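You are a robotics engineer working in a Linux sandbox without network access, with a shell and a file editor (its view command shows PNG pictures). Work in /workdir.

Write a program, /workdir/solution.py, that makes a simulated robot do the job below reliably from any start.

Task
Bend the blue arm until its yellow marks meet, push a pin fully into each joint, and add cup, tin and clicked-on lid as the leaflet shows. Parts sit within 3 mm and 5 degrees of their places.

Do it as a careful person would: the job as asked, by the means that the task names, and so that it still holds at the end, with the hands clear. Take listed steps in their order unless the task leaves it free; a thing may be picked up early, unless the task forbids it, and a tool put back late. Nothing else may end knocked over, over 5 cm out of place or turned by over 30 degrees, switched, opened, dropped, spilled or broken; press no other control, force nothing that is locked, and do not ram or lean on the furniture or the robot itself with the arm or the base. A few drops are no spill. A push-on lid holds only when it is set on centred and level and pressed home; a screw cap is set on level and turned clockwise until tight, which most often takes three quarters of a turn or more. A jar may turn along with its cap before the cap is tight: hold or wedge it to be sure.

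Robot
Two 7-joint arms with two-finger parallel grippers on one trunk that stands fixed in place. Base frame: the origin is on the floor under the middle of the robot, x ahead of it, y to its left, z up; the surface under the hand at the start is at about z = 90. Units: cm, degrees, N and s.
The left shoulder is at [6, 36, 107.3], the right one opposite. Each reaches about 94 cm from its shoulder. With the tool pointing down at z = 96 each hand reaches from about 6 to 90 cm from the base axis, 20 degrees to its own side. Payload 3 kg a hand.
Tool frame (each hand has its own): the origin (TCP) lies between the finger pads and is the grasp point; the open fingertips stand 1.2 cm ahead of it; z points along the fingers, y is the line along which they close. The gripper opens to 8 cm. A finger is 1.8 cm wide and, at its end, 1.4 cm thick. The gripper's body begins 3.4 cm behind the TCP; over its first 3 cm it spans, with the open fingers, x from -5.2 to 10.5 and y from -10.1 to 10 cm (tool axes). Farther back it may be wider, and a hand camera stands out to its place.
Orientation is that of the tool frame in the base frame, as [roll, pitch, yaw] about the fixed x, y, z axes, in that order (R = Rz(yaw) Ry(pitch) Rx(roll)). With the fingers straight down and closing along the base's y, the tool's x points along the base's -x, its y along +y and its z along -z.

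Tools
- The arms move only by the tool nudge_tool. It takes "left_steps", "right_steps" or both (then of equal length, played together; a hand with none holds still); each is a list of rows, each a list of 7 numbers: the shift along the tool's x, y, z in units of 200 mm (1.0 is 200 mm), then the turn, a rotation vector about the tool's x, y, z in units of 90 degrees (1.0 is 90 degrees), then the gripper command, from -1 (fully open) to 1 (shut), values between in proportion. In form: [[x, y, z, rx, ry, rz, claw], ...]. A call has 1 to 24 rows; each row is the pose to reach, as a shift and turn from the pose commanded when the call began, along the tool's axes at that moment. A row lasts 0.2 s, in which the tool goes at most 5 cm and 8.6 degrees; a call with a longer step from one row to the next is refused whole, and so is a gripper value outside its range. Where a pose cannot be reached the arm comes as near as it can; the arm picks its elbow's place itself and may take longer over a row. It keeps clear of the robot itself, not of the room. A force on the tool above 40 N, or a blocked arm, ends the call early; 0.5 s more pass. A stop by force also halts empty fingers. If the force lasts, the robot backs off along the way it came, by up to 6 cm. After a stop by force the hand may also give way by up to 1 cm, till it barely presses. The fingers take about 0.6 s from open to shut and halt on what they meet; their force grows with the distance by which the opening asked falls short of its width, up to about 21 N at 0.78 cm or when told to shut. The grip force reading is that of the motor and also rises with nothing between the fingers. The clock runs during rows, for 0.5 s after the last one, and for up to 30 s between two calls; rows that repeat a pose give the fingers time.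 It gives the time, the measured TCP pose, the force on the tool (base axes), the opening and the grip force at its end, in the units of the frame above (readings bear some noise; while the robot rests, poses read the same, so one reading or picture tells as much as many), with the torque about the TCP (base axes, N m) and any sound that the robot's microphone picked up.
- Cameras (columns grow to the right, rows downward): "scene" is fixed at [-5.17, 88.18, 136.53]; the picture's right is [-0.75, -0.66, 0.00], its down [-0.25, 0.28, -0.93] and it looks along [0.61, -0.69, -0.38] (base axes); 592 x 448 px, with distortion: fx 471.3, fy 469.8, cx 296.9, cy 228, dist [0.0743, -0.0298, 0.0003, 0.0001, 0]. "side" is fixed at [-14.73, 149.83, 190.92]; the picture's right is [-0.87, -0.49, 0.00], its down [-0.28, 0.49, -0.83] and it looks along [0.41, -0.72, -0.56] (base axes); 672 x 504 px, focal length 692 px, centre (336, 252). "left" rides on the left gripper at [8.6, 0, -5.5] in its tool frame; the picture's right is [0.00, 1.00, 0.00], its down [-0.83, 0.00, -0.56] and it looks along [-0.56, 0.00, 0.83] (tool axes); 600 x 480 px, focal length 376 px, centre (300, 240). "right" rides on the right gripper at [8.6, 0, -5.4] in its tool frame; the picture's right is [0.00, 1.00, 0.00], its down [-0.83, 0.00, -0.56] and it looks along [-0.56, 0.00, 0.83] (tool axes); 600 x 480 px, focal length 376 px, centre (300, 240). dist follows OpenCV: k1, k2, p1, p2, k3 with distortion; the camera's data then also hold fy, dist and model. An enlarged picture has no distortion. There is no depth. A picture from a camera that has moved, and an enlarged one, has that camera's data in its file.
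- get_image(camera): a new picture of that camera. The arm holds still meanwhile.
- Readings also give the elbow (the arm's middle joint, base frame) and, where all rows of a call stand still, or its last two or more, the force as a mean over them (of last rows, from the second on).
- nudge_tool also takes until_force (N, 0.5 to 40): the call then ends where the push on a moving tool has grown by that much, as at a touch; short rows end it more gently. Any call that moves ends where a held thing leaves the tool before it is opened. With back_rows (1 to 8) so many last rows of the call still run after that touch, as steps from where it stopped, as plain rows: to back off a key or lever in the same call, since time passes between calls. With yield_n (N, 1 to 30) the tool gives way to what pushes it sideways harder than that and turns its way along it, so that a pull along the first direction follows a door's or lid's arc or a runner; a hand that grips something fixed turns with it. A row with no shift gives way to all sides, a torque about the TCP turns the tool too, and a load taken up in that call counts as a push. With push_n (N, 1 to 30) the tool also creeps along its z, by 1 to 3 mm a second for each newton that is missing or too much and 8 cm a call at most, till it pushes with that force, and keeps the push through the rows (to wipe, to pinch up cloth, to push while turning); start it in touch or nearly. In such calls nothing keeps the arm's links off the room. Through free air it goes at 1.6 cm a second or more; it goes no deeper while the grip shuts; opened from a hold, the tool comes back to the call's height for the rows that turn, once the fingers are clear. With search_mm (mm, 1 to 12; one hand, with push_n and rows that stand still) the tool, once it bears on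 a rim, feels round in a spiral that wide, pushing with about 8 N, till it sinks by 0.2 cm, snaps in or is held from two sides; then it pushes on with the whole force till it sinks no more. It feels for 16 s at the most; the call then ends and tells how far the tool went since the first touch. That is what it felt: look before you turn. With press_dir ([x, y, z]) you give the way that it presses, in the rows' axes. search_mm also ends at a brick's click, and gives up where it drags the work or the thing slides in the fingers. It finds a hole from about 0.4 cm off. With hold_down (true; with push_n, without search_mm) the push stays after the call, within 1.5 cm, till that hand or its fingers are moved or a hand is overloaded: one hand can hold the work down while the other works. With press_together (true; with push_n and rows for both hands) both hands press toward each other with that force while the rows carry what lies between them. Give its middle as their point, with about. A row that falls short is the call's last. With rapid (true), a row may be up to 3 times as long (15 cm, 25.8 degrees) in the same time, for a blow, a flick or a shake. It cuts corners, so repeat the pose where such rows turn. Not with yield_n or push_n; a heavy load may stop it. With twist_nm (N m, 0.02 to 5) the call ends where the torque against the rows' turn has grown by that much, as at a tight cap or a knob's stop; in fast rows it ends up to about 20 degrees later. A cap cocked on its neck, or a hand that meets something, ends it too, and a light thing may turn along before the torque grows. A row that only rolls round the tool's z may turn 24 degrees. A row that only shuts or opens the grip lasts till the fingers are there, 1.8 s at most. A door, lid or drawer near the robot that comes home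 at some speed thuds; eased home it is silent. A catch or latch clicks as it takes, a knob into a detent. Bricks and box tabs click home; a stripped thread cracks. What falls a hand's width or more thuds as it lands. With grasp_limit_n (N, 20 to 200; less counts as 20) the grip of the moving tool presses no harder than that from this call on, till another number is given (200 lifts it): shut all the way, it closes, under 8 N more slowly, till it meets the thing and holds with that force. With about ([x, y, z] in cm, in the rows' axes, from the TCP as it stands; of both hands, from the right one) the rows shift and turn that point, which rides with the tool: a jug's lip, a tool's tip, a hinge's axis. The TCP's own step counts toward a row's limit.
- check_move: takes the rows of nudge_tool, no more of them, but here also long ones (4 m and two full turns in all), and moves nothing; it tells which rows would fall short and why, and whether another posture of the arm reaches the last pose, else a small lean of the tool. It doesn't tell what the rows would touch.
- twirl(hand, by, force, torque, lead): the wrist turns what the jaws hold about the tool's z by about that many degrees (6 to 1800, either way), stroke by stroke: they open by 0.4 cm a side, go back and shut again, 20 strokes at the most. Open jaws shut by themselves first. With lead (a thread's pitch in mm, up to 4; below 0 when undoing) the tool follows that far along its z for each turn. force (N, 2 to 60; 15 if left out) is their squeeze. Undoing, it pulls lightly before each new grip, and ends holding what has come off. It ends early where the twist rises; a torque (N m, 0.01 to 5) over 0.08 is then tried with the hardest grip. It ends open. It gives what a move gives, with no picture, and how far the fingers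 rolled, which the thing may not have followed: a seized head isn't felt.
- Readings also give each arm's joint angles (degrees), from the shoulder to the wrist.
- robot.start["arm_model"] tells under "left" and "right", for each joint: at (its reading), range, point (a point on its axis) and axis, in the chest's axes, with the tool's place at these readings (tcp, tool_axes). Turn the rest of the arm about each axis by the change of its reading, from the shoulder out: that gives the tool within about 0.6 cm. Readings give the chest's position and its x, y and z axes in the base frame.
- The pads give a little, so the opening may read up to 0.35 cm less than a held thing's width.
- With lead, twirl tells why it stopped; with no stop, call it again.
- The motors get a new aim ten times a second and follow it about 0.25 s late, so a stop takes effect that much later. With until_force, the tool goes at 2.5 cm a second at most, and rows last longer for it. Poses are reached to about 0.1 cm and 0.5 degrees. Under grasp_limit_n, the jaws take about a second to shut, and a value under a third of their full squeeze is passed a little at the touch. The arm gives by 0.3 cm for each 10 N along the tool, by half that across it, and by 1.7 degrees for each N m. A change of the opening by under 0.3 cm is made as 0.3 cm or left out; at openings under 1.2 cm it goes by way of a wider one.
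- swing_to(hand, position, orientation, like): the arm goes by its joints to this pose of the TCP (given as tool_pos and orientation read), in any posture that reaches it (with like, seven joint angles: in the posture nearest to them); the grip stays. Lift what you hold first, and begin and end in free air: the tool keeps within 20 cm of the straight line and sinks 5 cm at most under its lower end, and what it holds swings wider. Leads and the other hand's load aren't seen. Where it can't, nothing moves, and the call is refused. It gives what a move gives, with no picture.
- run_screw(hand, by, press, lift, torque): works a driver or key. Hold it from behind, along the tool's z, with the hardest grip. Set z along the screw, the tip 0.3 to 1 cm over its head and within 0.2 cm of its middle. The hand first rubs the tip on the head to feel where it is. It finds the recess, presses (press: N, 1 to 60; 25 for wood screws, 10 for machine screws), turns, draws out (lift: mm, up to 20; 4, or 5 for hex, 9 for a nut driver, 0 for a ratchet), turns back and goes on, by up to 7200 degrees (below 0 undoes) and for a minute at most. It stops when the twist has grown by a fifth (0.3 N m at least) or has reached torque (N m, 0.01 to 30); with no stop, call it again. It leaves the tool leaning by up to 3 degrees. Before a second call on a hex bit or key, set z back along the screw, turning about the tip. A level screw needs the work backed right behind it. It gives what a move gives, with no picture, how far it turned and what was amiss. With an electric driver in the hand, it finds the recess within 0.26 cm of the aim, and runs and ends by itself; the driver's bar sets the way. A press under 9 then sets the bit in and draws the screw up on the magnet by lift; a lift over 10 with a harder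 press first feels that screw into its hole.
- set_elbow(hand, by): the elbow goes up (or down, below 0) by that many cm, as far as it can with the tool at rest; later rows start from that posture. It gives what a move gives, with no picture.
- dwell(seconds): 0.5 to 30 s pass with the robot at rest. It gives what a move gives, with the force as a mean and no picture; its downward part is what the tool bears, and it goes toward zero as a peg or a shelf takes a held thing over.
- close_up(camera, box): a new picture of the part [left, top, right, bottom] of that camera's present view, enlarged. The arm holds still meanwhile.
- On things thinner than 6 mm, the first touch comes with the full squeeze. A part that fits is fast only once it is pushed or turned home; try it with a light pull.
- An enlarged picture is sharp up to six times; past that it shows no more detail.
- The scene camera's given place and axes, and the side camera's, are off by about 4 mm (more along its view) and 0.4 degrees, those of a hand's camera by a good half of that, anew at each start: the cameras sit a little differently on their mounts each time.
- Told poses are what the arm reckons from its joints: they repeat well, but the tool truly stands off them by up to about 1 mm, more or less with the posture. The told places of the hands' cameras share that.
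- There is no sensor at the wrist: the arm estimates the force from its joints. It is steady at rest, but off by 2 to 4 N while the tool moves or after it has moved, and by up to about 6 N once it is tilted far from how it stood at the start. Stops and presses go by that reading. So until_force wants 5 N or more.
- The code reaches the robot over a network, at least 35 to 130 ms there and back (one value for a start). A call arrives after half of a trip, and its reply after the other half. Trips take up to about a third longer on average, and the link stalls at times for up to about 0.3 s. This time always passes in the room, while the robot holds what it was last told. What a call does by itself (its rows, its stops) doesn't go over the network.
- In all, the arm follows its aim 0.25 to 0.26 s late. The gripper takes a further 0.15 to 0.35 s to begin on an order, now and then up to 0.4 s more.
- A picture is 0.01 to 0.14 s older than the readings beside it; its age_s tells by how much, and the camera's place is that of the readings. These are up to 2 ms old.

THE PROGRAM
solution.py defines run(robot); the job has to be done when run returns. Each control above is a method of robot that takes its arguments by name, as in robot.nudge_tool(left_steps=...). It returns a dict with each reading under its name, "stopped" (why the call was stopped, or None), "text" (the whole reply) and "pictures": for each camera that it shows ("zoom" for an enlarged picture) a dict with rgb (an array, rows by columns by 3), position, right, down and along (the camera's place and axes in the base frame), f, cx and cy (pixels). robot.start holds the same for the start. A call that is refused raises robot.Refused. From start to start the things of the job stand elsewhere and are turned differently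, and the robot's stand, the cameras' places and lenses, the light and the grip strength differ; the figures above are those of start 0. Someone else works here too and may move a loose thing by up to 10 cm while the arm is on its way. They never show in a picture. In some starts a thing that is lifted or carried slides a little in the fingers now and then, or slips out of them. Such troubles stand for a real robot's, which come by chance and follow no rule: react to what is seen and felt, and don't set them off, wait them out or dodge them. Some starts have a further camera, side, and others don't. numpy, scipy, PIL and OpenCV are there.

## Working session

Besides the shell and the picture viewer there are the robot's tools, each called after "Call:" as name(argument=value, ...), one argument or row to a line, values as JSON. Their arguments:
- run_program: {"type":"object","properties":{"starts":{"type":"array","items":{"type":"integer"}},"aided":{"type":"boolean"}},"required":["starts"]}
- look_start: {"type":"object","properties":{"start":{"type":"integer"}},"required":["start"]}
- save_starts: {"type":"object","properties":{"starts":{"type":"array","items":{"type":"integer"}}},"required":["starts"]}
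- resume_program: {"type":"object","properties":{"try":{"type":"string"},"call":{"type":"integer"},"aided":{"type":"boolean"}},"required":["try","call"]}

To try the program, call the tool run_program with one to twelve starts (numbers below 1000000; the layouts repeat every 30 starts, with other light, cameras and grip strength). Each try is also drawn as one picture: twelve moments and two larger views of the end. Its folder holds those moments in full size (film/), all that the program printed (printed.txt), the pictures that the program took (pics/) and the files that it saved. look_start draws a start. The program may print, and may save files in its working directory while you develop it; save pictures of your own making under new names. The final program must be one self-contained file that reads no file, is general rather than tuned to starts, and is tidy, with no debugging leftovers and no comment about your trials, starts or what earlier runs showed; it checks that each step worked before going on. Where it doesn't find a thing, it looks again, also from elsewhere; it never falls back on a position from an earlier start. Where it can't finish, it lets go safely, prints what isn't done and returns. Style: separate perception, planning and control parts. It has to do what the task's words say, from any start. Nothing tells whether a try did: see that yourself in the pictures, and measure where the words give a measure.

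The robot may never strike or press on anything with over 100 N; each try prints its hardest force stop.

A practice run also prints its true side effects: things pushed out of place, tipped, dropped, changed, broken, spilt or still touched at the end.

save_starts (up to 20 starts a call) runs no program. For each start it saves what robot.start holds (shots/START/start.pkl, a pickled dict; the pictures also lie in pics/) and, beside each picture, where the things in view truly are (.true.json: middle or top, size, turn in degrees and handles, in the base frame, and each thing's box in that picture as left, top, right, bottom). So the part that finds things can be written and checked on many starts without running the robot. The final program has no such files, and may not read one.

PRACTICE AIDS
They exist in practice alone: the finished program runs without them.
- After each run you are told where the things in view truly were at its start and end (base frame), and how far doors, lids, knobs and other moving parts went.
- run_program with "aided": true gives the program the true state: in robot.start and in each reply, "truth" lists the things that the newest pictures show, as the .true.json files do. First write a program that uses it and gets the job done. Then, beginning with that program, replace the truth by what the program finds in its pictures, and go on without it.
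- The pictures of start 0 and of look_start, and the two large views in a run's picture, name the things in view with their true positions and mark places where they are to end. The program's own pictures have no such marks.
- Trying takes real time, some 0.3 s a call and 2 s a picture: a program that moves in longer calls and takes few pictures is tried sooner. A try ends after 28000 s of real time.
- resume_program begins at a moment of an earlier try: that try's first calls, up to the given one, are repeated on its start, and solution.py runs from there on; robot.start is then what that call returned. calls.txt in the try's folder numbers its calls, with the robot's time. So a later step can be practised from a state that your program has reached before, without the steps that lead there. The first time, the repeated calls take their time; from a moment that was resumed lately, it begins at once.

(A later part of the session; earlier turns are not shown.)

```bash
cd /workdir && grep -v "^  from\|^  look" runs/021_start1/log.txt | cut -c1-170
```

```text
survey [63.54 8.49 89.90 -0.04 30.06 29.95 -59.98 45.21] [-0.23 0.18 -0.23 0.03 -0.00 -0.08 -0.20 -0.15 0.18 -0.12 -0.35 0.14] ((cup [58.09 -44.68 90.00]) (pin [47.81 34.
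bend 0 left [9 1 16 116 40 35 -63] 2.12 2
  HEARD (heard: click, click)
  turned -29.89 [0.00 -3.70 0.80] [-0.07 -0.06 0.05]
bend 1 left [11 6 9 106 43 61 -90] 0.67 2
  HEARD (heard: click)
  HEARD (heard: click)
  turned -30.06 [2.60 -6.80 -4.90] [-0.01 0.03 0.36]
bend 2 right [20 36 22 33 -19 115 -59] 1.30 3
  HEARD (heard: click, click, click, click)
  turned 59.86 [0.60 -3.40 4.40] [-0.03 0.02 -0.13]
bend 3 right [22 9 -21 126 83 70 -116] 1.40 4
  HEARD (heard: click, click)
  turned -45.43 [-1.40 -2.40 -1.50] [0.08 -0.04 -0.06]
pick pin [55.72 51.23 90.80] left [-22 -4 2 134 20 45 -76] 0.84 [-0.97 -0.00 0.26] 1.60 (0 0)
  seen True [55.60 51.01 90.80] [0.76 -0.65 0.00]
  seen True [55.62 50.98 90.80] [0.76 -0.65 0.00]
  grip 1.47 [1.00 -0.70 -1.60]
  held 0.87 53 ([0.04 -0.03 0.73] [-0.97 -0.01 0.25]) true ([-1.72 0.05 1.21] -131.00 90 model mid [-1.70 0.00 1.19])
place pin [-1 -7 17 144 132 42 33] 2.21 (225 1 1.00) [60.60 13.21 95.87]
  held 1.00 60 ([-0.08 -0.07 0.58] [-0.97 0.00 0.25]) true ([-1.72 -0.04 1.17] 46.00 1 model mid [-1.70 -0.04 1.19])
  held 1.00 64 ([-0.08 -0.10 0.58] [-0.97 0.00 0.25]) true ([-1.76 -0.01 1.17] 46.00 0 model mid [-1.82 -0.07 1.04])
  HEARD (heard: click)
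  in False 0.02 [-3.20 1.70 0.30] [60.54 13.29 95.83]
  pressed True 0.20 [-2.70 0.60 1.20]
pick pin [47.54 44.87 90.80] left [74 -46 -76 131 -39 84 -148] 1.02 [-0.97 -0.00 0.26] 1.60 (0 0)
  seen True [47.52 44.99 90.80] [-0.96 -0.29 0.00]
  seen True [47.50 44.97 90.80] [-0.96 -0.29 0.00]
  grip 1.47 [0.10 -1.00 0.90]
  held 0.88 71 ([0.03 -0.16 0.73] [-0.98 0.04 0.20]) true ([-1.52 -0.09 1.18] 107.00 90 model mid [-1.70 0.00 1.19])
place pin [80 -14 -56 144 87 35 -48] 2.14 (300 0 1.00) [60.47 8.84 102.32]
  held 1.00 62 ([0.00 -0.02 0.69] [-0.97 0.01 0.25]) true ([-1.58 0.04 1.11] -95.00 91 model mid [-1.73 -0.08 1.10])
  held 1.00 63 ([0.04 0.01 0.74] [-0.97 -0.00 0.24]) true ([-1.55 0.01 1.12] -91.00 90 model mid [-1.74 -0.01 1.14])
  in False 0.05 [-1.90 -0.30 -1.90] [60.44 8.85 102.37]
  pressed True 0.17 [-4.30 -0.10 -0.20]
pick pin [47.67 35.18 90.80] left [9 -19 -8 148 -3 51 -25] 0.68 [-1.00 -0.00 -0.00] 1.60 (0 0)
  seen True [47.72 35.00 90.80] [0.87 -0.50 0.00]
  seen True [47.71 34.98 90.80] [0.87 -0.49 0.00]
  grip 1.47 [0.90 0.70 -0.30]
  held 0.99 78 ([-0.01 -0.00 0.62] [-1.00 0.00 -0.00]) true ([-1.84 0.09 0.61] -120.00 90 model mid [-1.80 -0.00 0.63])
place pin [22 -11 6 119 32 61 15] 1.53 (330 0 1.00) [60.47 3.31 118.19]
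  held 1.00 81 ([-0.05 0.02 0.56] [-1.00 0.00 -0.01]) true ([-1.86 0.05 0.61] -90.00 90 model mid [-1.81 -0.00 0.61])
  held 1.00 80 ([-0.05 0.01 0.56] [-1.00 -0.00 -0.01]) true ([-1.88 0.04 0.59] -90.00 90 model mid [-1.85 0.03 0.55])
  in False 0.04 [-2.30 -1.50 2.10] [60.44 3.32 118.18]
  pressed True -0.02 [-4.00 -1.50 -0.10]
pick pin [68.31 23.69 90.80] left [9 26 0 88 7 79 25] 1.45 [0.97 0.00 0.26] 1.60 (0 0)
  seen True [68.49 23.77 90.80] [-0.95 -0.30 0.00]
  seen True [68.46 23.77 90.80] [-0.95 -0.31 0.00]
  grip 1.47 [0.60 -0.80 -0.50]
  held 0.89 96 ([-0.00 0.03 0.69] [0.98 -0.01 0.21]) true ([1.57 0.02 1.18] 108.00 90 model mid [1.70 -0.00 1.19])
place pin [29 13 22 102 -25 71 -122] 2.21 (15 0 1.50) [60.69 -5.35 106.74]
  held 1.00 111 ([-0.07 -0.11 0.68] [0.98 -0.01 0.20]) true ([1.72 -0.07 1.18] -89.00 88 model mid [1.76 0.02 1.07])
  held 0.99 109 ([-0.08 -0.12 0.69] [0.97 0.00 0.23]) true ([1.65 -0.03 1.13] -90.00 87 model mid [1.69 -0.12 1.05])
  in True 1.83 [-3.30 -2.20 1.00] [60.57 -5.30 106.82]
SETBACK the pin did not go in
place pin [32 12 18 103 -25 70 -122] 1.48 (15 0 1.50) [60.57 -5.30 106.82]
  held 1.00 110 ([-0.11 -0.12 0.73] [0.97 -0.00 0.23]) true ([1.62 -0.03 1.23] -89.00 88 model mid [1.68 -0.12 1.09])
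  held 0.95 104 ([-0.04 -0.12 0.67] [0.98 -0.00 0.22]) true ([1.68 0.02 1.19] -89.00 88 model mid [1.64 -0.12 1.13])
  in False 0.02 [-0.20 -0.20 0.30] [60.61 -5.30 106.87]
  pressed True -0.02 [-3.10 -0.40 -0.20]
pick tin [50.08 -26.92 90.00] right [2 -16 10 138 3 58 54] 0.32 [-0.00 -0.00 -1.00] 4.00 (135 0)
  seen True [50.08 -26.95 90.00] [0.00 -0.00 1.00]
  seen True [50.12 -26.96 90.00] [0.00 -0.00 1.00]
  grip 3.86 [-1.50 0.20 2.00]
  held 0.92 316 ([-0.07 -0.03 6.05] [-0.01 -0.00 -1.00]) true ([-0.12 0.02 2.47] 150.00 0 model mid [0.00 0.00 2.45])
place tin [-1 10 26 92 -4 79 -20] 1.77 (225 0 0.00) [62.66 -11.94 101.17]
  held 0.89 306 ([-0.12 0.08 6.03] [-0.01 -0.00 -1.00]) true ([-0.03 -0.01 2.46] -121.00 1 model mid [-0.10 -0.05 2.55])
  held 0.95 305 ([-0.16 0.03 6.00] [-0.00 -0.00 -1.00]) true ([-0.06 -0.06 2.41] -121.00 1 model mid [-0.14 0.07 2.53])
  in False 0.04 [-0.50 -0.20 0.90] [62.60 -11.84 101.22]
pick lid [62.71 -24.96 90.00] right [-15 8 27 115 -5 58 59] 0.32 [-0.00 -0.00 -1.00] 1.76 (135 0)
  seen True [62.72 -24.96 90.00] [0.00 0.00 1.00]
  seen True [62.75 -24.96 90.00] [0.00 0.00 1.00]
  grip 1.66 [-1.10 -1.00 3.00]
  held 0.83 151 ([-0.04 -0.05 3.54] [0.01 0.00 -1.00]) true ([-0.17 -0.04 1.76] 83.00 0 model mid [0.00 0.00 1.65])
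place lid [0 10 25 89 -3 82 70] 2.30 (135 0 0.30) [62.62 -12.04 107.37]
  held 0.93 170 ([-0.19 -0.07 3.54] [0.02 0.00 -1.00]) true ([-0.26 -0.03 1.86] 83.00 2 model mid [-0.02 -0.05 1.84])
  held 0.94 171 ([-0.07 -0.05 3.48] [0.02 0.00 -1.00]) true ([-0.13 -0.00 1.70] 83.00 3 model mid [-0.15 -0.07 1.84])
  in False 0.00 [-0.50 0.20 1.10] [62.51 -12.01 107.36]
  lid [62.52 -12.62 108.62] [-0.30 -0.90 3.70] 
  lid [62.59 -12.62 108.49] [-0.90 -2.40 4.00] 
  lid [62.51 -12.55 108.29] [0.30 -2.80 5.60] 
  lid [62.58 -12.51 108.22] [-1.10 -3.40 7.20] 
  lid [62.53 -12.52 108.11] [0.20 -3.20 9.00] 
  lid [62.55 -12.50 108.00] [-1.10 -4.70 11.00] 
  HEARD (heard: snap)
  lid [62.53 -12.50 107.90] [-1.10 -5.40 12.00] heard: snap
bend 1 left [6 6 0 116 72 72 63] 1.00 2
  HEARD (heard: click)
  turned -4.18 [-1.40 -4.20 -4.90] [-0.01 0.03 0.26]
bend 2 right [9 8 1 105 63 70 74] 1.61 3
  HEARD (heard: click)
  turned -3.60 [-0.10 -0.40 -2.20] [-0.06 -0.03 0.05]
bend 3 right [-9 39 4 91 73 111 48] 4.72 4
  HEARD (heard: click)
  turned -3.26 [-0.30 0.00 1.20] [-0.01 -0.04 0.03]
pick cup [58.04 -44.51 90.00] right [58 -35 -75 142 -6 31 -60] 2.45 [-0.57 -0.00 -0.82] 5.00 (225 1)
  seen True [58.20 -44.49 90.00] [-0.00 0.00 1.00]
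  seen True [58.19 -44.48 90.00] [-0.00 -0.00 1.00]
  grip 5.00 [0.10 -0.50 3.90]
  held 0.93 188 ([2.54 0.07 3.69] [-0.56 -0.01 -0.83]) true ([1.10 0.04 1.60] -42.00 1 model mid [1.09 0.00 1.56])
place cup [54 -57 -74 143 -21 65 -88] 0.68 (270 0 0.00) [45.00 -45.00 90.00]
  held 0.92 185 ([2.55 0.05 3.68] [-0.57 -0.01 -0.82]) true ([1.11 -0.01 1.58] 3.00 1 model mid [1.08 0.04 1.55])
  held 0.94 190 ([2.55 0.03 3.66] [-0.57 -0.01 -0.82]) true ([1.10 0.01 1.55] 3.00 0 model mid [1.06 0.02 1.55])
  in False 0.08 [0.40 -0.90 3.80] [45.00 -45.00 90.00]
pick cup [44.93 -44.99 90.00] right [53 -56 -74 139 -19 70 -90] 2.01 [-0.57 -0.00 -0.82] 5.00 (270 1)
  seen True [44.94 -44.97 90.00] [-0.00 -0.00 1.00]
  seen True [44.93 -44.99 90.00] [-0.00 -0.00 1.00]
  grip 5.00 [-0.80 0.20 5.30]
  held 0.87 175 ([2.62 0.07 3.69] [-0.57 -0.01 -0.82]) true ([1.14 0.06 1.52] 3.00 1 model mid [1.09 -0.00 1.56])
place cup [54 -55 -74 143 -19 66 -89] 0.38 (270 0 0.00) [45.00 -45.00 90.00]
  held 0.92 186 ([2.59 0.05 3.66] [-0.58 -0.01 -0.82]) true ([1.11 0.02 1.53] 3.00 1 model mid [1.12 0.05 1.56])
  held 0.92 185 ([2.61 0.06 3.68] [-0.58 -0.01 -0.82]) true ([1.11 0.01 1.55] 3.00 0 model mid [1.10 0.02 1.54])
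  in False 0.02 [0.50 -0.90 3.90] [45.00 -45.00 90.00]
pick cup [45.00 -45.01 90.00] right [50 -48 -72 139 -12 68 -96] 2.05 [-0.57 -0.00 -0.82] 5.00 (270 1)
  seen True [45.02 -44.99 90.00] [-0.00 -0.00 1.00]
  seen True [44.99 -45.00 90.00] [0.00 -0.00 1.00]
  grip 5.00 [0.40 0.70 6.70]
  held 0.90 182 ([2.66 0.06 3.66] [-0.57 -0.01 -0.82]) true ([1.21 -0.02 1.50] 3.00 1 model mid [1.09 0.00 1.56])
place cup [51 -47 -72 143 -11 64 -95] 0.39 (270 0 0.00) [45.00 -45.00 90.00]
  held 0.90 182 ([2.63 0.02 3.62] [-0.57 -0.01 -0.82]) true ([1.18 0.03 1.47] 3.00 0 model mid [1.17 0.04 1.53])
  held 0.89 180 ([2.63 0.01 3.67] [-0.57 -0.01 -0.82]) true ([1.18 -0.01 1.56] 3.00 0 model mid [1.15 0.00 1.48])
  in False 0.05 [-0.40 -0.90 2.90] [45.00 -45.00 90.00]
pick cup [44.91 -44.99 90.00] right [47 -42 -70 140 -6 68 -101] 2.05 [-0.57 -0.00 -0.82] 5.00 (270 1)
  seen True [44.91 -44.95 90.00] [-0.00 -0.00 1.00]
  seen True [44.90 -44.97 90.00] [0.00 -0.00 1.00]
  grip 5.00 [0.20 -1.70 1.90]
  held 0.90 182 ([2.62 0.02 3.61] [-0.57 -0.00 -0.82]) true ([1.11 0.05 1.47] 3.00 0 model mid [1.09 -0.00 1.56])
place cup [55 -40 -74 137 -7 72 -110] 0.40 (285 0 0.00) [45.00 -45.00 90.00]
  held 0.91 183 ([2.63 0.02 3.63] [-0.57 -0.00 -0.82]) true ([1.17 0.04 1.44] 18.00 0 model mid [1.13 0.01 1.48])
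  held 0.88 178 ([2.61 0.03 3.63] [-0.57 -0.01 -0.82]) true ([1.14 0.04 1.50] 18.00 1 model mid [1.15 0.02 1.49])
  in False 0.05 [-0.80 -1.00 3.40] [45.00 -45.00 90.00]
pick cup [44.91 -45.03 90.00] right [54 -36 -75 133 -4 76 -115] 2.01 [-0.57 -0.00 -0.82] 5.00 (285 1)
  seen True [44.93 -44.97 90.00] [-0.00 -0.00 1.00]
  seen True [44.89 -45.02 90.00] [0.00 -0.00 1.00]
  grip 4.98 [-0.70 -0.40 1.60]
  held 0.90 182 ([2.54 -0.00 3.66] [-0.58 0.00 -0.82]) true ([1.13 0.02 1.52] 19.00 0 model mid [1.09 0.00 1.56])
place cup [-56 -60 90 130 55 37 20] 2.83 (165 2 0.00) [57.68 -4.89 90.80]
  held 0.91 183 ([2.63 0.04 3.59] [-0.57 -0.00 -0.82]) true ([1.05 -0.01 1.44] -101.00 0 model mid [1.04 0.00 1.54])
  held 0.93 188 ([2.64 0.04 3.59] [-0.57 -0.00 -0.82]) true ([1.05 -0.04 1.54] -101.00 0 model mid [1.15 0.03 1.45])
  in False 0.03 [-0.70 -0.40 1.60] [57.70 -4.88 90.77]
```

View /workdir/runs/021_start1/film.png

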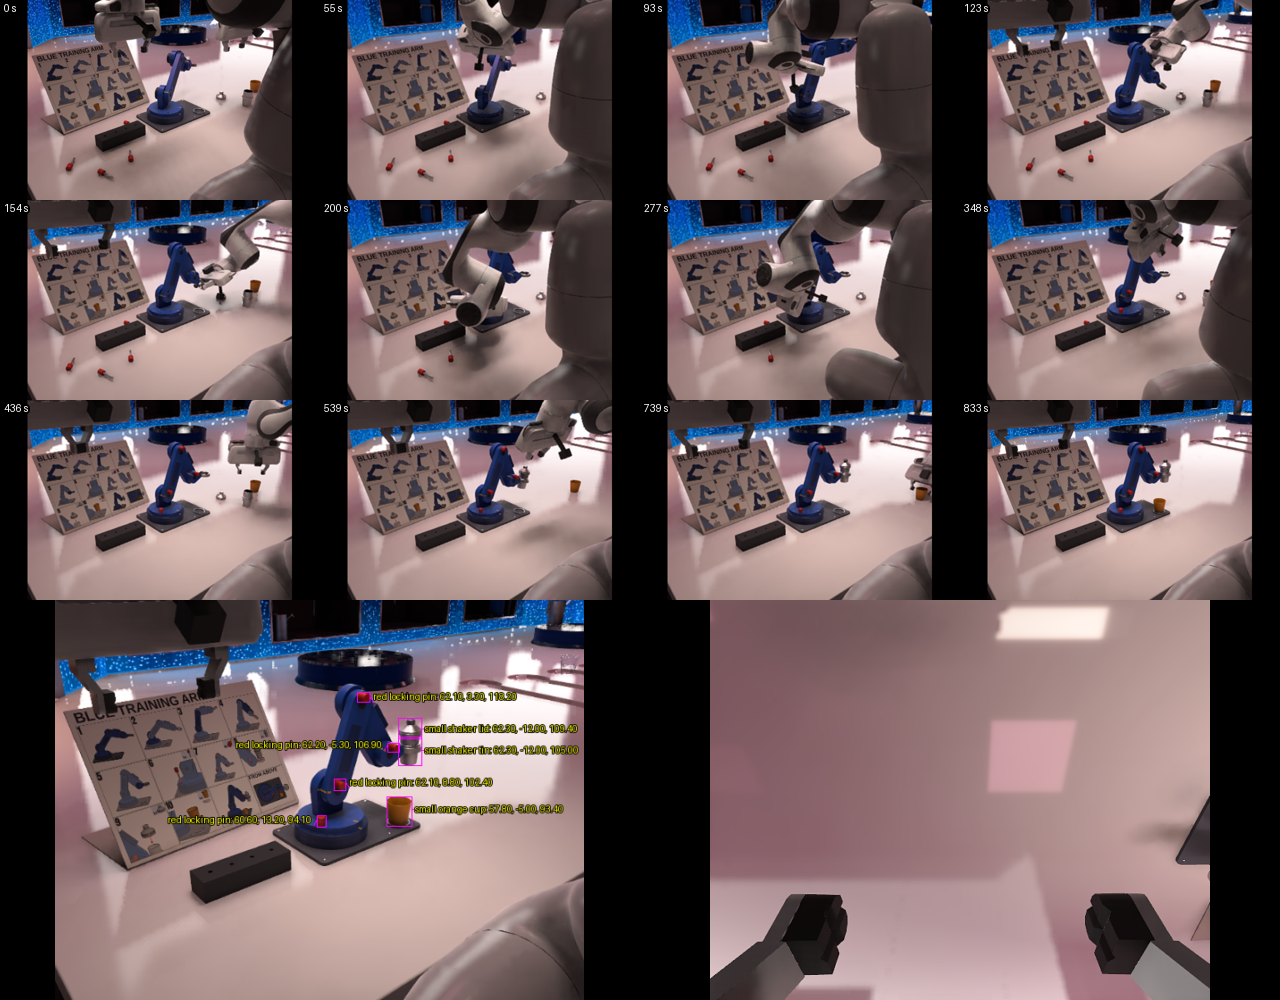

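```bash
cd /workdir && ls pics | head -50; cat src/e_tracker.py
```

```text
# --------------------------------------------------------------------------
# Perception: keeping the scene up to date
# --------------------------------------------------------------------------

COUNTS = {"cup": 1, "pin": 4, "tin": 1, "lid": 1}
MOUNT_SPREAD = (0.2, 0.2, 0.3, 0.25, 0.25, 0.25)
# How far the tool may truly stand off its told pose.
STRAY_SPREAD = (0.07, 0.07, 0.07, 0.1, 0.1, 0.1)
TRUSTED = 0.52


class Tracker:
    """Follows the things on the table, and learns how each hand's camera truly sits on its mount.

    The scene holds the blue arm where it stands relative to the tool's told pose at the last look;
    offset tells how far that is from its true place.
    """

    def __init__(self):
        self.scene = Scene()
        self.mounts, self.offset = np.zeros(12), np.zeros(8)
        self.covariance = np.diag(np.square((1, 1, 0.05, 4, 1, 1, 1, 1) + 2 * MOUNT_SPREAD))
        self.unseen = np.zeros((0, 3))

    @staticmethod
    def camera(view, mounts, stray=np.zeros(6)):
        first = 6 * HANDS.index(view.hand)
        true_mount = view.tool @ small_pose(stray) @ CAMERA @ small_pose(mounts[first:first + 6])
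        return true_mount @ (view.tool @ CAMERA).inverse() @ view.told

    def calibrate(self, views):
        """Learn a camera's mount from its open fingers, which stand alike in all of its views."""
        blend = copy.copy(views[0])
        blend.rgb, blend.gap = np.mean([view.rgb for view in views], 0), None
        fingers = [(solid, blend.tool) for solid in finger_solids(views[0].gap)]
        first = 6 * HANDS.index(blend.hand)
        guesses = [self.mounts + shift * np.eye(12)[first + axis]
                   for axis, shift in ((0, 0.0), (0, -0.25), (0, 0.25), (1, -0.25), (1, 0.25))]
        fit = max((fit_edges([blend], lambda _: fingers, guess, self.covariance[8:, 8:], (0.7, 0.4, 0.2, 0.1, 0.06),
                             lambda values, _: self.camera(blend, values), spacing=0.1, tolerance=0.04)
                   for guess in guesses), key=lambda fit: fit.quality)
        if fit.quality > 0.7:
            self.mounts, self.covariance[8:, 8:] = fit.values, fit.covariance + np.eye(12) * 0.02 ** 2

    def survey(self, views):
        """Find the blue arm, the furniture and the parts. Tells whether the blue arm was found."""
        scene = self.scene
        for hand in HANDS:
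            self.calibrate([view for view in views if view.hand == hand])
        for view in views:
            view.camera = self.camera(view, self.mounts)
        base = find_base(views)
        if base is None:
            return False
        scene.arm = np.append(base, np.zeros(4))
        if not self.find_joints(views):
            scene.arm = None
            return False
        for name, solid, find in (("holder", HOLDER, find_holder), ("leaflet", LEAFLET, find_leaflet)):
            pose = find(views, scene.solids())
            if pose is not None:
                scene.furniture[name] = (solid, pose)
        self.search_anew()
        self.search(views)
        return True

    def fit_arm(self, views, arm, covariance, reaches, links=5):
        """Fit the first links of the blue arm, the cameras' mounts and how the tool strays in each view."""
        prior = np.concatenate([arm, self.mounts, np.zeros(6 * len(views))])
        return fit_edges(views, lambda values: self.scene.assembly(values[:8], links), prior,
                         block_diag(covariance, np.diag(np.square(STRAY_SPREAD * len(views)))), reaches,
                         lambda values, i: self.camera(views[i], values[8:20], values[20 + 6 * i:]),
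                         self.scene.solids(links=0), 0.5)

    def adopt(self, fit, views):
        """Take a fit over if all links agree with the views, and tell whether they do."""
        riders = self.scene.riders()
        shown, shares = fit.by_group([len(items) for items in LINKS] + [len(PARTS[thing.kind]) for thing in riders])
        self.last=fit;fit.parts=(shown,shares)
        good = fit.quality > 0.6 and fit.count > 40 and (shares[:5][shown[:5] > 30] > 0.5).all()
        if good:
            self.covariance, self.mounts = fit.covariance[:20, :20], fit.values[8:20]
            self.offset[:3] = -views[0].tool.R @ fit.values[20:23] * (len(views) == 1)
            self.scene.set_arm(fit.values[:8] + self.offset)
            for thing, count, share in zip(riders, shown[5:], shares[5:]):
                if count > 12:
                    thing.confirmed = share > (0.3 if thing.confirmed else 0.5)
        for view in views:
            view.camera = self.camera(view, self.mounts)
        return good

    def find_joints(self, views):
        """Find all joint angles afresh, from the base outward."""
        arm, covariance = self.scene.arm - self.offset, self.covariance.copy()
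        covariance[4:8, 4:8] += np.eye(4) * 10.0 ** 2
        for joint in range(4):
            arm = self.fit_arm(views, arm, covariance, (1.0, 0.5, 0.25), joint + 1).values[:8]
            arm[4 + joint] = find_angle(views, arm, joint, self.scene.solids(links=0))
        return self.adopt(self.fit_arm(views, arm, covariance, (0.8, 0.4, 0.2, 0.12)), views)

    def loosen(self, spreads):
        """Take in that each joint may have turned by about so much."""
        self.covariance[4:8, 4:8] += np.diag(np.square(spreads))

    def follow_arm(self, view):
        """Refit the blue arm. Tells whether the view shows it as expected."""
        return self.adopt(self.fit_arm([view], self.scene.arm - self.offset, self.covariance, (0.7, 0.4, 0.2, 0.12)),
                          [view])

    def follow_parts(self, view, held=None):
        """Refit the loose parts that the view should show, and look for any that have been moved."""
        scene = self.scene
        for thing in scene.things:
            others = scene.solids([thing])
            if thing.link is None and thing is not held and view.sees(thing.skin(), others).mean() > 0.5:
                pose, fit = fit_resting(thing.kind, thing.pose, [view], scene, others)
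                if fit.quality > TRUSTED and fit.count > 15:
                    thing.pose, thing.view, thing.sure = pose, view, True
                elif view.shows(thing, others, 0.7):
                    thing.sure = False
        self.search([view])

    def missing(self, kind):
        return COUNTS[kind] - sum(thing.sure for thing in self.scene.things if thing.kind == kind)

    def search_anew(self):
        """Count all of the table as not yet searched."""
        cells = table_cells(TABLE + 1.5, 3.0).reshape(-1, 1, 3)
        self.unseen = cells[clearance(np.dstack([cells, np.zeros((len(cells), 1))]), self.scene.solids()) > 0, 0]

    def next_to_search(self, near):
        """The spot that is nearest to a given one among those not yet searched, or None."""
        if not len(self.unseen):
            return None
        nearest = np.linalg.norm(self.unseen - near, axis=1).argmin()
        spot = self.unseen[nearest]
        self.unseen = self.unseen[np.linalg.norm(self.unseen - spot, axis=1) > 4]
        return spot

    def search(self, views):
        scene = self.scene
        for kind, view in itertools.product(COUNTS, views):
            for rests in (RESTS[kind][:1], RESTS[kind][1:]):
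                if self.missing(kind) > 0 or (rests[0] == RESTS[kind][0] and kind in ("pin", "cup")):
                    self.search_view(kind, rests, view, views)
        for kind in COUNTS:
            if self.missing(kind) <= 0:
                scene.things = [thing for thing in scene.things if thing.sure or thing.kind != kind]
        for view in views:
            if len(self.unseen):
                rays = [view.sees(self.unseen + shift, scene.solids()) for shift in (2 * X, -2 * X, 2 * Y, -2 * Y)]
                close = np.linalg.norm(self.unseen - view.camera.p, axis=1) < 62
                self.unseen = self.unseen[(np.sum(rays, 0) < 3) | ~close]

    def search_view(self, kind, rests, view, views):
        scene = self.scene

        def known():
            return scene.solids([thing for thing in scene.things if not thing.sure])

        for pixel in eye_catchers(view, kind, known()):
            fits = [fit_resting(kind, guess, views, scene, known())
                    for guess in distinct(matching_poses(view, kind, pixel, rests, scene, known()))[:3]]
            if fits:
                pose, fit = max(fits, key=lambda pair: pair[1].quality)
                thing = Thing(kind, pose, view)
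                if (fit.quality > TRUSTED and fit.count > 25 and view.shows(thing, known(), 0.4)
                        and clearance(thing.bulk(), known()) > -0.7):
                    self.enter(thing)

    def enter(self, found):
        """Add a part to the scene, as the nearest one of its kind that has been lost if there is any."""
        lost = [thing for thing in self.scene.loose(found.kind) if not thing.sure]
        if lost:
            thing = min(lost, key=lambda thing: np.linalg.norm(thing.pose.p - found.pose.p))
            thing.pose, thing.view, thing.sure = found.pose, found.view, True
        else:
            self.scene.things.append(found)

    def in_hand(self, thing, view):
        """The pose of a held part, which may have slid or turned between the fingers.

        A pin that is seen from its end does not show how far away it is.
        """
        pivot = thing.pose(Z * EYE_CATCHER[thing.kind][0])
        sight = Pose(pivot, axes(pivot - view.camera.p, view.tool.R[:, 1]))
        guesses = [sight @ Pose(Y * shift, spin(X * turn)) @ sight.inverse() @ thing.pose
                   for shift in (0, -0.5, 0.5) for turn in (0, -12, 12)]
        end_on = thing.kind == "pin" and abs(thing.pose.z @ sight.z) > 0.7
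        spread = (0.05, 0.4, 0.003 if end_on else 0.3, 8, 1, 1)
        others = self.scene.solids([thing])
        fits = [fit_part(thing.kind, guess, [view], others, spread, sight.R, (0.5, 0.25, 0.12, 0.08), 0.12)
                for guess in guesses]
        best = max(fit.count * fit.quality for _, fit in fits)
        pose, fit = next(pair for pair in fits if pair[1].count * pair[1].quality >= 0.85 * best)
        self.last=fit
        return pose if fit.quality > TRUSTED and fit.count > 25 else None
```

```bash
cd /workdir && cat src/c_edges.py src/d_find.py src/d_parts.py
```

```text
# --------------------------------------------------------------------------
# Perception: pictures, and fitting shapes to the edges in them
# --------------------------------------------------------------------------


class View:
    """A picture of a hand's camera, with the tool's pose and the fingers' opening."""

    def __init__(self, picture, hand, tool, gap):
        self.hand, self.tool, self.gap = hand, tool, gap
        self.rgb = picture["rgb"].astype(np.float32)
        self.f = float(picture["f"])
        self.centre = vec(picture["cx"] - 0.5, picture["cy"] - 0.5)
        self.size = vec(self.rgb.shape[1], self.rgb.shape[0])
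        told = np.column_stack([picture["right"], picture["down"], picture["along"]])
        self.told = Pose(picture["position"], Rotation.from_matrix(told).as_matrix())
        self.camera = self.told

    def project(self, points, camera=None):
        camera = camera or self.camera
        local = (np.asarray(points) - camera.p) @ camera.R
        return self.f * local[..., :2] / np.maximum(local[..., 2:], 0.1) + self.centre

    def rays(self, pixels):
        flat = (np.asarray(pixels, float) - self.centre) / self.f
        return np.concatenate([flat, np.ones(flat.shape[:-1] + (1,))], -1) @ self.camera.R.T

    def on_level(self, pixels, height):
        rays = self.rays(pixels)
        return self.camera.p + rays * (height - self.camera.p[2]) / np.minimum(rays[..., 2:], -1e-3)

    def inside(self, pixels, margin=2):
        return ((pixels > margin) & (pixels < self.size - 1 - margin)).all(-1)

    def sample(self, pixels, image=None):
        """The image at an array of pixels of shape (m, n, 2)."""
        grid = np.ascontiguousarray(pixels, np.float32)
        return cv2.remap(self.rgb if image is None else image, grid, None, cv2.INTER_LINEAR,
                         borderMode=cv2.BORDER_REPLICATE)

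    def fingers(self):
        return [] if self.gap is None else [(solid, self.tool) for solid in finger_solids(self.gap, 0.15)]

    def mask(self, placed):
        """The pixels that the fingers and the placed solids cover."""
        covered = np.zeros(self.rgb.shape[:2], np.uint8)
        for item, pose in self.fingers() + list(placed):
            corners = pose(item.corners)
            if ((corners - self.camera.p) @ self.camera.z).max() > 1:
                outline = cv2.convexHull(np.clip(self.project(corners), -3e4, 3e4).round().astype(np.int32))
                cv2.fillConvexPoly(covered, outline, 1)
        return cv2.dilate(covered, np.ones((3, 3))) > 0

    def at(self, image, points):
        """The image's values at an array of points of shape (m, n, 3); NaN outside the picture."""
        pixels = self.project(points)
        return np.where(self.inside(pixels, 0), self.sample(pixels, image), np.nan)

    def sees(self, points, others=()):
        """Which points lie in the picture and are hidden neither by fingers nor by the others."""
        rays = points - self.camera.p
        depth = first_hit(self.fingers() + list(others), self.camera.p, rays)[0]
        return self.inside(self.project(points)) & (depth > 1 - 0.2 / np.linalg.norm(rays, axis=1))

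    def shows(self, thing, others, share):
        """Whether all of a thing lies in the picture, and that share of it in plain sight."""
        skin = thing.skin()
        return self.inside(self.project(skin)).all() and self.sees(skin, others).mean() > share


def tinted(rgb, tint):
    return np.log(rgb + 8.0) @ np.asarray(tint, np.float32)


def first_hit(placed, eye, rays):
    """For each ray, how far along it the first of the placed solids is, and that one's number."""
    depth = np.full((len(placed) + 1, len(rays)), np.inf)
    for i, (item, pose) in enumerate(placed):
        if isinstance(item, Solid):
            depth[i] = item.hit((eye - pose.p) @ pose.R, rays @ pose.R)
    return depth.min(0), depth.argmin(0)


def corners_of(placed):
    return np.vstack([pose(item.corners) for item, pose in placed])


class Edges:
    """Points on the edges of placed shapes that a view should show, and where it does show them."""

    def __init__(self, view, placed, others=(), spacing=0.4):
        self.view = view
        eye = view.camera.p
        ends, share, owner, first = [], [], [], 0
        for i, (item, pose) in enumerate(placed):
            if item.tint is not None:
                pairs = item.edges((eye - pose.p) @ pose.R)
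                length = np.linalg.norm(item.corners[pairs[:, 0]] - item.corners[pairs[:, 1]], axis=1)
                count = np.ceil(length / (spacing if isinstance(item, Solid) else spacing / 2)).astype(int)
                ends.append(np.repeat(pairs, count, 0) + first)
                share += [(np.arange(c) + 0.5) / c for c in count]
                owner.append(np.full(count.sum(), i))
            first += len(item.corners)
        self.ends, self.owner = np.vstack(ends), np.concatenate(owner)
        self.share = np.concatenate(share + [np.zeros(0)])[:, None]
        corners = corners_of(placed)
        self.pixels = view.project(self.points(corners))
        along = unit(view.project(corners[self.ends[:, 1]]) - view.project(corners[self.ends[:, 0]]))
        normals = np.column_stack([along[:, 1], -along[:, 0]])
        middles = view.project(np.array([pose(item.middle) for item, pose in placed]))[self.owner]
        self.normals = normals * np.sign((normals * (self.pixels - middles)).sum(1))[:, None]
        self.tints = np.array([item.tint or METAL for item, _ in placed], np.float32)[self.owner]
        self.depth = (self.points(corners) - eye) @ view.camera.z
        self.keep(view.inside(self.pixels, 4) & (self.depth > 3))
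        self.keep(view.sees(self.points(corners), list(placed) + list(others)))
        beyond = view.rays(self.pixels + self.normals * (0.08 * view.f / self.depth)[:, None])
        blockers = list(placed) + view.fingers()
        depth, behind = first_hit(blockers, eye, beyond)
        kinds = [item.tint for item, _ in placed] + [None] * len(view.fingers())
        alike = np.array([isinstance(placed[o][0], Solid) and not placed[o][0].creases
                          and kinds[o] == kinds[b] for o, b in zip(self.owner, behind)], bool)
        self.keep(np.isinf(depth) | (~alike & (depth > self.depth - 0.5)))
        self.found = np.zeros(len(self.pixels), bool)
        self.seen = self.pixels

    def keep(self, chosen):
        for name in ("ends", "share", "owner", "pixels", "normals", "tints", "depth"):
            setattr(self, name, getattr(self, name)[chosen])

    def points(self, corners):
        return corners[self.ends[:, 0]] * (1 - self.share) + corners[self.ends[:, 1]] * self.share

    def search(self, reach):
        """Look for each edge up to reach (cm) to either side of where it is expected."""
        if not len(self.pixels):
            return self
        view = self.view
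        span = max(2.5, reach * view.f / np.median(self.depth))
        step = max(0.5, span / 24)
        pad = max(3, round(2.0 * max(1.0, view.f / 800) / step))
        half = math.ceil(span / step) + pad
        offsets = np.arange(-half, half + 1) * step
        grid = self.pixels[:, None] + offsets[:, None] * self.normals[:, None]
        across = (self.normals @ vec((0, 1), (-1, 0)))[:, None]
        colours = sum(view.sample(grid + across * k) for k in (-1.5, -0.5, 0.5, 1.5)) / 4
        logs = np.log(colours + 8.0)
        sums = np.cumsum(np.pad(logs, ((0, 0), (1, 0), (0, 0))), 1)
        k = np.arange(pad, len(offsets) - pad)
        jump = ((sums[:, k] - sums[:, k - pad]) - (sums[:, k + 1 + pad] - sums[:, k + 1])) / pad
        bare = ~self.tints.any(1)
        strength = np.where(bare[:, None], 1.5 * np.abs(jump).mean(2), np.einsum("mkc,mc->mk", jump, self.tints))
        score = np.sqrt(np.maximum(strength, 0)) * np.exp(-0.5 * (offsets[k] / (1.2 * span)) ** 2)
        best = score.argmax(1)
        rows = np.arange(len(best))
        window = colours[rows[:, None], k[best][:, None] + np.arange(-pad, pad + 1)]
        change = window[:, 0] - window[:, -1]
        slope = np.maximum(-np.einsum("mkc,mc->mk", np.diff(window, axis=1), change), 0) ** 2
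        fine = (slope * (np.arange(-pad, pad) + 0.5)).sum(1) / np.maximum(slope.sum(1), 1e-9)
        self.found = (strength[rows, best] > 0.07) & (best > 0) & (best < len(k) - 1)
        self.seen = self.pixels + self.normals * (offsets[k[best]] + fine * step)[:, None]
        return self

    def misfit(self, corners, camera):
        """How far (cm) each edge point lies from the edge that was found for it."""
        off = ((self.view.project(self.points(corners), camera) - self.seen) * self.normals).sum(1)
        return off * self.depth / self.view.f


class Fit:
    """The result of fit_edges: values, their covariance, and the share of edges that agree."""

    def __init__(self, values, covariance, edges, agree):
        self.values, self.covariance, self.edges, self.agree = values, covariance, edges, agree
        self.count = int(sum(a.sum() for a in agree))
        self.quality = self.count / max(1, sum(len(a) for a in agree))

    def by_group(self, sizes):
        """For consecutive groups of so many shapes: how many edge points show, and which share of them agrees."""
        group = np.repeat(np.arange(len(sizes)), sizes)[np.concatenate([edges.owner for edges in self.edges])]
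        shown = np.bincount(group, minlength=len(sizes))
        return shown, np.bincount(group, np.concatenate(self.agree), len(sizes)) / np.maximum(shown, 1)


def fit_edges(views, shape, prior, covariance, reaches, camera=None, others=(), spacing=0.4, tolerance=0.06):
    """Move shape(values) until its edges lie on those in the views.

    camera(values, number) gives a view's camera where that is being estimated too.
    """
    values = np.array(prior, float)
    stiffness = np.linalg.inv(covariance)
    camera = camera or (lambda _, i: views[i].camera)

    def misfits(v):
        corners = corners_of(shape(v))
        return [e.misfit(corners, camera(v, i)) for i, e in enumerate(edges)]

    for reach in reaches:
        for i, view in enumerate(views):
            view.camera = camera(values, i)
        edges = [Edges(view, shape(values), others, spacing).search(reach) for view in views]
        found = np.concatenate([e.found for e in edges])
        noise = np.concatenate([np.maximum(0.025, 0.4 * e.depth / e.view.f)
                                * math.sqrt(max(1.0, len(e.depth) / 30)) for e in edges])
        start = np.concatenate(misfits(values))
        slopes = np.column_stack([(np.concatenate(misfits(values + 1e-3 * d)) - start) / 1e-3
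                                  for d in np.eye(len(values))])
        change = np.zeros(len(values))
        for scale in (1.0, 0.5, 0.3, 0.2, 0.2):
            off = start + slopes @ change
            weight = found / noise ** 2 / (1 + (off / max(0.04, scale * reach)) ** 2) ** 2
            normal = slopes.T @ (weight[:, None] * slopes) + stiffness
            change = -np.linalg.solve(normal, slopes.T @ (weight * start) + stiffness @ (values - prior))
        values = values + change
    for i, view in enumerate(views):
        view.camera = camera(values, i)
    agree = [e.found & (np.abs(off) < np.maximum(tolerance, 0.9 * e.depth / e.view.f))
             for e, off in zip(edges, misfits(values))]
    return Fit(values, np.linalg.inv(normal), edges, agree)



# --------------------------------------------------------------------------
# Perception: finding the blue arm, the pin holder and the leaflet
# --------------------------------------------------------------------------

# The part of the table that is searched, and the size of a cell in its maps.
AREA_X, AREA_Y, CELL = (26.0, 95.0), (-75.0, 75.0), 0.5


def table_cells(height, cell=CELL):
    xs, ys = np.meshgrid(np.arange(*AREA_X, cell), np.arange(*AREA_Y, cell))
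    return np.dstack([xs, ys, np.full(xs.shape, height)])


def blueness(view):
    return np.clip((tinted(view.rgb, BLUE) - 0.2) / 0.3, 0, 1)


def darkness(view):
    light = tinted(view.rgb, (0, 0, 1))
    return np.clip((np.percentile(light, 65) - light) / 0.8, 0, 1)


def hull(views, quality, height, hiders=()):
    """A map at some height of how much of a quality each cell has in the view that shows the least of it."""
    maps = [view.at(np.where(view.mask(hiders), np.nan, quality(view)).astype(np.float32), table_cells(height))
            for view in views]
    return np.nan_to_num(np.fmin.reduce(maps), nan=0.3)


def standing_out(field, outline, turn):
    """For each cell, by how much the field is higher within an outline placed there than just outside."""
    half = math.ceil((np.linalg.norm(outline, axis=1).max() + 2) / CELL)
    inner = np.zeros((2 * half + 1,) * 2, np.uint8)
    corners = outline @ spin(Z * turn)[:2, :2].T / CELL + half
    cv2.fillConvexPoly(inner, (16 * corners).round().astype(np.int32), 1, shift=4)
    outer = cv2.dilate(inner, np.ones((7, 7))) - inner
    inner -= cv2.erode(inner, np.ones((9, 9)))
    return cv2.filter2D(field.astype(np.float32), -1, inner / inner.sum() - outer / outer.sum())


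def best_cell(scores):
    """The score, place and turn of the best cell among maps for several turns."""
    turn = max(scores, key=lambda turn: scores[turn].max())
    return scores[turn].max(), table_cells(TABLE).reshape(-1, 3)[scores[turn].argmax()], turn


def find_base(views):
    """The place and yaw of the blue arm's base, or None."""
    disc = standing_out(hull(views, blueness, TABLE + BASE_TOP - 0.5), circle(7.4), 0)
    plate = hull(views, darkness, TABLE + PLATE_TOP / 2)
    score, place, yaw = best_cell({turn: 2 * disc + standing_out(plate, rectangle(*PLATE), turn)
                                   for turn in range(-180, 180, 3)})
    return np.append(place, yaw) if score > 1.0 else None


def find_angle(views, values, joint, others):
    """A joint's angle, tried from all over its range. The joints before it have to be known."""
    def link(angle):
        frame = link_poses(with_angle(values, joint, angle[0]))[joint + 1]
        return [(item, frame) for item in LINKS[joint + 1]]

    hiders = blue_arm(values, joint + 1) + list(others)
    fits = [fit_edges(views, link, [angle], np.eye(1) * 8.0 ** 2, (1.2, 0.6, 0.3), None, hiders, 0.6, 0.15)
            for angle in np.arange(*JOINT_RANGES[joint], 8.0) + 4]
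    return max(fits, key=lambda fit: fit.count * fit.quality).values[0]


def find_holder(views, others):
    dark = hull(views, darkness, TABLE + 3, others)
    score, place, turn = best_cell({turn: standing_out(dark, HOLDER.corners[:4, :2], turn)
                                    for turn in range(0, 180, 3)})
    return Pose(place, spin(Z * turn)) if score > 0.4 else None


def find_leaflet(views, others):
    """The leaflet's frame, or None. Its print is the same in several views where they meet its face."""
    prints = []
    for view in views:
        light = tinted(view.rgb, (0.5, 0.5, 0))
        detail = cv2.GaussianBlur(light, (0, 0), 3) - cv2.GaussianBlur(light, (0, 0), 10)
        covered = cv2.dilate(view.mask(others).astype(np.uint8), np.ones((15, 15)))
        prints.append(np.where(covered, np.nan, np.clip(detail / 0.1, -1, 1)).astype(np.float32))
    across, window = np.arange(-90.0, 90.0), np.ones(round(LEAFLET_WIDTH))

    def face(plane):
        frame = Pose(vec(0, 20, TABLE) + plane[0] * heading(plane[1]), spin(Z * plane[1]))
        sheet = frame(np.linspace(0.02, 0.9, 22)[:, None, None] * LEAFLET_RISE + across[:, None] * Y)
        return frame, np.array([view.at(image, sheet) for view, image in zip(views, prints)])

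    def likeness(plane):
        seen = np.nan_to_num(face(plane)[1])
        return np.convolve((seen.sum(0) ** 2 - (seen ** 2).sum(0)).mean(0), window, "same")

    plane = (0, 0)
    for distances, turns in ((np.arange(55, 100), range(-36, 37, 3)), ((-0.5, 0, 0.5), range(-2, 3))):
        plane = max(((plane[0] + d, plane[1] + t) for d in distances for t in turns),
                    key=lambda plane: likeness(plane).max())
    alike, (frame, seen) = likeness(plane), face(plane)
    printed = np.nansum(np.abs(seen) - 0.35, (0, 1)) / np.maximum(20, np.isfinite(seen).sum((0, 1)))
    middle = np.where(alike > 0.6 * alike.max(), np.convolve(printed, window, "same"), -np.inf).argmax()
    return frame.shifted(frame.R[:, 1] * across[middle]) if alike.max() > 8 else None


# --------------------------------------------------------------------------
# Perception: finding the loose parts
# --------------------------------------------------------------------------

# How each part can come to rest: the rise of its axis, and the height of its frame.
RESTS = {"pin": ((0, HEAD_RADIUS), (90, HEAD_HALF)), "cup": ((90, 0), (8, 1.76), (-90, CUP_TOP)),
         "tin": ((90, 0), (9, 1.68), (-90, TIN_TOP), (-7, 2.85)), "lid": ((90, 0), (-35, 2.62), (-90, 3.3))}
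# The point on each part's axis that catches the eye, and how far from it the eye may be caught.
EYE_CATCHER = {"pin": (0.0, 0.6), "cup": (2.8, 2.0), "tin": (4.0, 3.0), "lid": (1.5, 2.0)}
GRAIN = 0.15


def log_slopes(view, blur):
    """How the logarithms of the colours change along rows and columns, per blur pixels."""
    logs = cv2.GaussianBlur(np.log(view.rgb + 8.0), (0, 0), 0.9 * blur)
    return [cv2.Sobel(logs, cv2.CV_32F, *order, scale=blur / 8) for order in ((1, 0), (0, 1))]


def eye_catchers(view, kind, others):
    """Pixels at which a part of some kind may be, the likeliest first."""
    scale = view.f * max(0.5, -view.camera.z[2]) / (view.camera.p[2] - TABLE)
    free = ~view.mask([part for part in others if part[0] is not LINKS[0][0]])
    reddish, yellowish = tinted(view.rgb, (1, -1, 0)), tinted(view.rgb, (0, 1, -1))
    if kind == "pin":
        cue = cv2.GaussianBlur(np.float32(free & (reddish > 0.65) & (yellowish < 0.4)), (0, 0), 0.5 * scale) / 0.3
    elif kind == "cup":
        cue = cv2.GaussianBlur(np.float32(free & (reddish > 0.25) & (yellowish > 0.5)), (0, 0), 1.8 * scale) / 0.2
    else:
        u, v = (np.tanh(slope.mean(2) / 0.08) * free for slope in log_slopes(view, max(1.0, GRAIN * scale)))
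        uu, uv, vv = (cv2.GaussianBlur(product, (0, 0), 1.6 * scale) for product in (u * u, u * v, v * v))
        cue = ((uu + vv) / 2 - np.hypot((uu - vv) / 2, uv)) / 0.025
    rows, columns = np.nonzero((cue > 1) & (cue >= cv2.dilate(cue, np.ones((round(1.5 * scale),) * 2))) & free)
    pixels = np.column_stack([columns, rows])[np.argsort(-cue[rows, columns])]
    spots = view.on_level(pixels, TABLE + 1)
    return pixels[(spots[:, 0] > AREA_X[0]) & (spots[:, 0] < AREA_X[1]) & (np.abs(spots[:, 1]) < AREA_Y[1])][:8]


def matching_poses(view, kind, pixel, rests, scene, others):
    """Resting poses of a part near a pixel, the one whose outline lies best on the picture's edges first."""
    along, reach = EYE_CATCHER[kind]
    floor = scene.floor_at(view.on_level(pixel, TABLE + 1.5))
    grain = max(1.0, GRAIN * view.f / ((view.on_level(pixel, floor + 1) - view.camera.p) @ view.camera.z))
    slopes = log_slopes(view, grain)
    steps = np.arange(-round(reach / GRAIN), round(reach / GRAIN) + 1) * grain
    shifts = np.array(list(itertools.product(steps, steps)))
    found = []
    for rise, height in rests:
        for turn in range(0, 360, 12) if abs(rise) < 90 else (0,):
            axis = heading(turn) * polar(rise)[0] + Z * polar(rise)[1]

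            def pose_at(spot):
                return frame_on(view.on_level(spot, floor + height + along * axis[2]) - along * axis, axis)

            edges = Edges(view, Thing(kind, pose_at(pixel)).placed(), others, 0.5)
            if len(edges.pixels) > 8:
                across = sum(view.sample(edges.pixels + shifts[:, None], slope) * edges.normals[:, i:i + 1]
                             for i, slope in enumerate(slopes))
                strength = np.where(edges.tints.any(1), -(across * edges.tints).sum(2), np.abs(across.mean(2)))
                scores = np.tanh(strength / 0.1).sum(1) / (len(edges.pixels) + 8)
                found.append((scores.max(), pose_at(pixel + shifts[scores.argmax()])))
    return [pose for _, pose in sorted(found, key=lambda match: -match[0])]


def distinct(poses):
    """Those of the poses whose axes differ well from all before them."""
    kept = []
    for pose in poses:
        if all(angle_between(pose.z, other.z) > 30 for other in kept):
            kept.append(pose)
    return kept


def fit_part(kind, guess, views, others, spread, frame=np.eye(3), reaches=(0.5, 0.25, 0.12), spacing=0.3):
    """A part's pose near a guess, and the fit. spread holds the shifts and turns to expect in a frame."""
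    pivot = guess(Z * EYE_CATCHER[kind][0])

    def pose_of(values):
        turn = spin(frame @ values[3:])
        return Pose(pivot + frame @ values[:3] + turn @ (guess.p - pivot), turn @ guess.R)

    fit = fit_edges(views, lambda values: Thing(kind, pose_of(values)).placed(), np.zeros(6),
                    np.diag(np.square(spread)), reaches, others=others, spacing=spacing, tolerance=0.07)
    return pose_of(fit.values), fit


def settled(kind, pose, scene):
    """The resting pose that is nearest to a pose. A part may lean where it lies on something."""
    rise = 90 - angle_between(pose.z, Z)
    rest, height = min(RESTS[kind], key=lambda rest: abs(rest[0] - rise))
    axis = pose.z if 5 < abs(rest - rise) < 20 else heading(azimuth(pose.z)) * polar(rest)[0] + Z * polar(rest)[1]
    return frame_on(np.append(pose.p[:2], scene.floor_at(pose.p) + height), axis)


def fit_resting(kind, guess, views, scene, others):
    spread = (0.6, 0.6, 0.02) + ((0.2, 0.2, 0.2) if abs(guess.z[2]) > 0.95 else (1.5, 1.5, 15))
    pose, fit = fit_part(kind, settled(kind, guess, scene), views, others, spread)
    return settled(kind, pose, scene), fit
```

```bash
cd /workdir && ls runs; ls runs/001*/ runs/001*/pics | head -60; ls dev/*.png /tmp/*.png 2>/dev/null | head -60
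```

```text
002_start1
003_start1
004_start1
005_start1
006_start1
007_start1
008_start1
009_start1
010_start0
010_start1
010_start10
010_start11
010_start2
010_start3
010_start4
010_start5
010_start6
010_start7
010_start8
010_start9
011_start0
012_start1
012_start10
012_start11
012_start2
012_start3
012_start4
012_start5
012_start6
012_start7
012_start8
012_start9
013_start1
014_start1
015_start1
016_start1
017_start1
018_start1
019_start1
020_start1
021_start1
/tmp/m.png
/tmp/m2.png
/tmp/m3.pngls: cannot access 'runs/001*/': No such file or directory
ls: cannot access 'runs/001*/pics': No such file or directory
```

```bash
cd /workdir && ls runs/002_start1 runs/002_start1/pics | head -60; ls runs/003_start1/pics | head -40; cat mont.py
```

```text
runs/002_start1:
calls.txt
film
film.png
pics
printed.txt
solution.py

runs/002_start1/pics:
000_left.json
000_left.png
000_right.json
000_right.png
000_scene.json
000_scene.png
000_side.json
000_side.png
001_zoom.json
001_zoom.png
002_zoom.json
002_zoom.png
003_zoom.json
003_zoom.png
004_zoom.json
004_zoom.png
005_zoom.json
005_zoom.png
006_zoom.json
006_zoom.png
007_zoom.json
007_zoom.png
000_left.json
000_left.png
000_right.json
000_right.png
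000_scene.json
000_scene.png
000_side.json
000_side.png
001_zoom.json
001_zoom.png
002_zoom.json
002_zoom.png
003_zoom.json
003_zoom.png
004_zoom.json
004_zoom.png
009_left.json
009_left.png
010_zoom.json
010_zoom.png
012_left.json
012_left.png
013_zoom.json
013_zoom.png
016_left.json
016_left.png
017_zoom.json
017_zoom.png
021_right.json
021_right.png
022_zoom.json
022_zoom.png
024_right.json
024_right.png
025_zoom.json
025_zoom.png
028_right.json
028_right.png
029_zoom.json
029_zoom.png
import sys
from PIL import Image, ImageDraw
def mont(files,out,cols=3,scale=1.0,labels=None):
    ims=[Image.open(f).convert('RGB') if isinstance(f,str) else f for f in files]
    ims=[i.resize((int(i.width*scale),int(i.height*scale)),Image.LANCZOS) for i in ims]
    w=max(i.width for i in ims);h=max(i.height for i in ims)
    rows=(len(ims)+cols-1)//cols
    M=Image.new('RGB',(w*cols,h*rows))
    d=ImageDraw.Draw(M)
    for k,i in enumerate(ims):
        M.paste(i,((k%cols)*w,(k//cols)*h))
        l=labels[k] if labels else (files[k][-32:] if isinstance(files[k],str) else str(k))
        d.text(((k%cols)*w+3,(k//cols)*h+3),l,fill=(255,255,0))
    M.save(out)
if __name__=='__main__':
    mont(sys.argv[4:],sys.argv[1],int(sys.argv[2]),float(sys.argv[3]))
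```

```bash
cd /workdir && python3 mont.py /tmp/m.png 3 0.6 runs/002_start1/pics/00[1-7]_zoom.png runs/003_start1/pics/010_zoom.png runs/003_start1/pics/013_zoom.png
```

```text
(no output)
```

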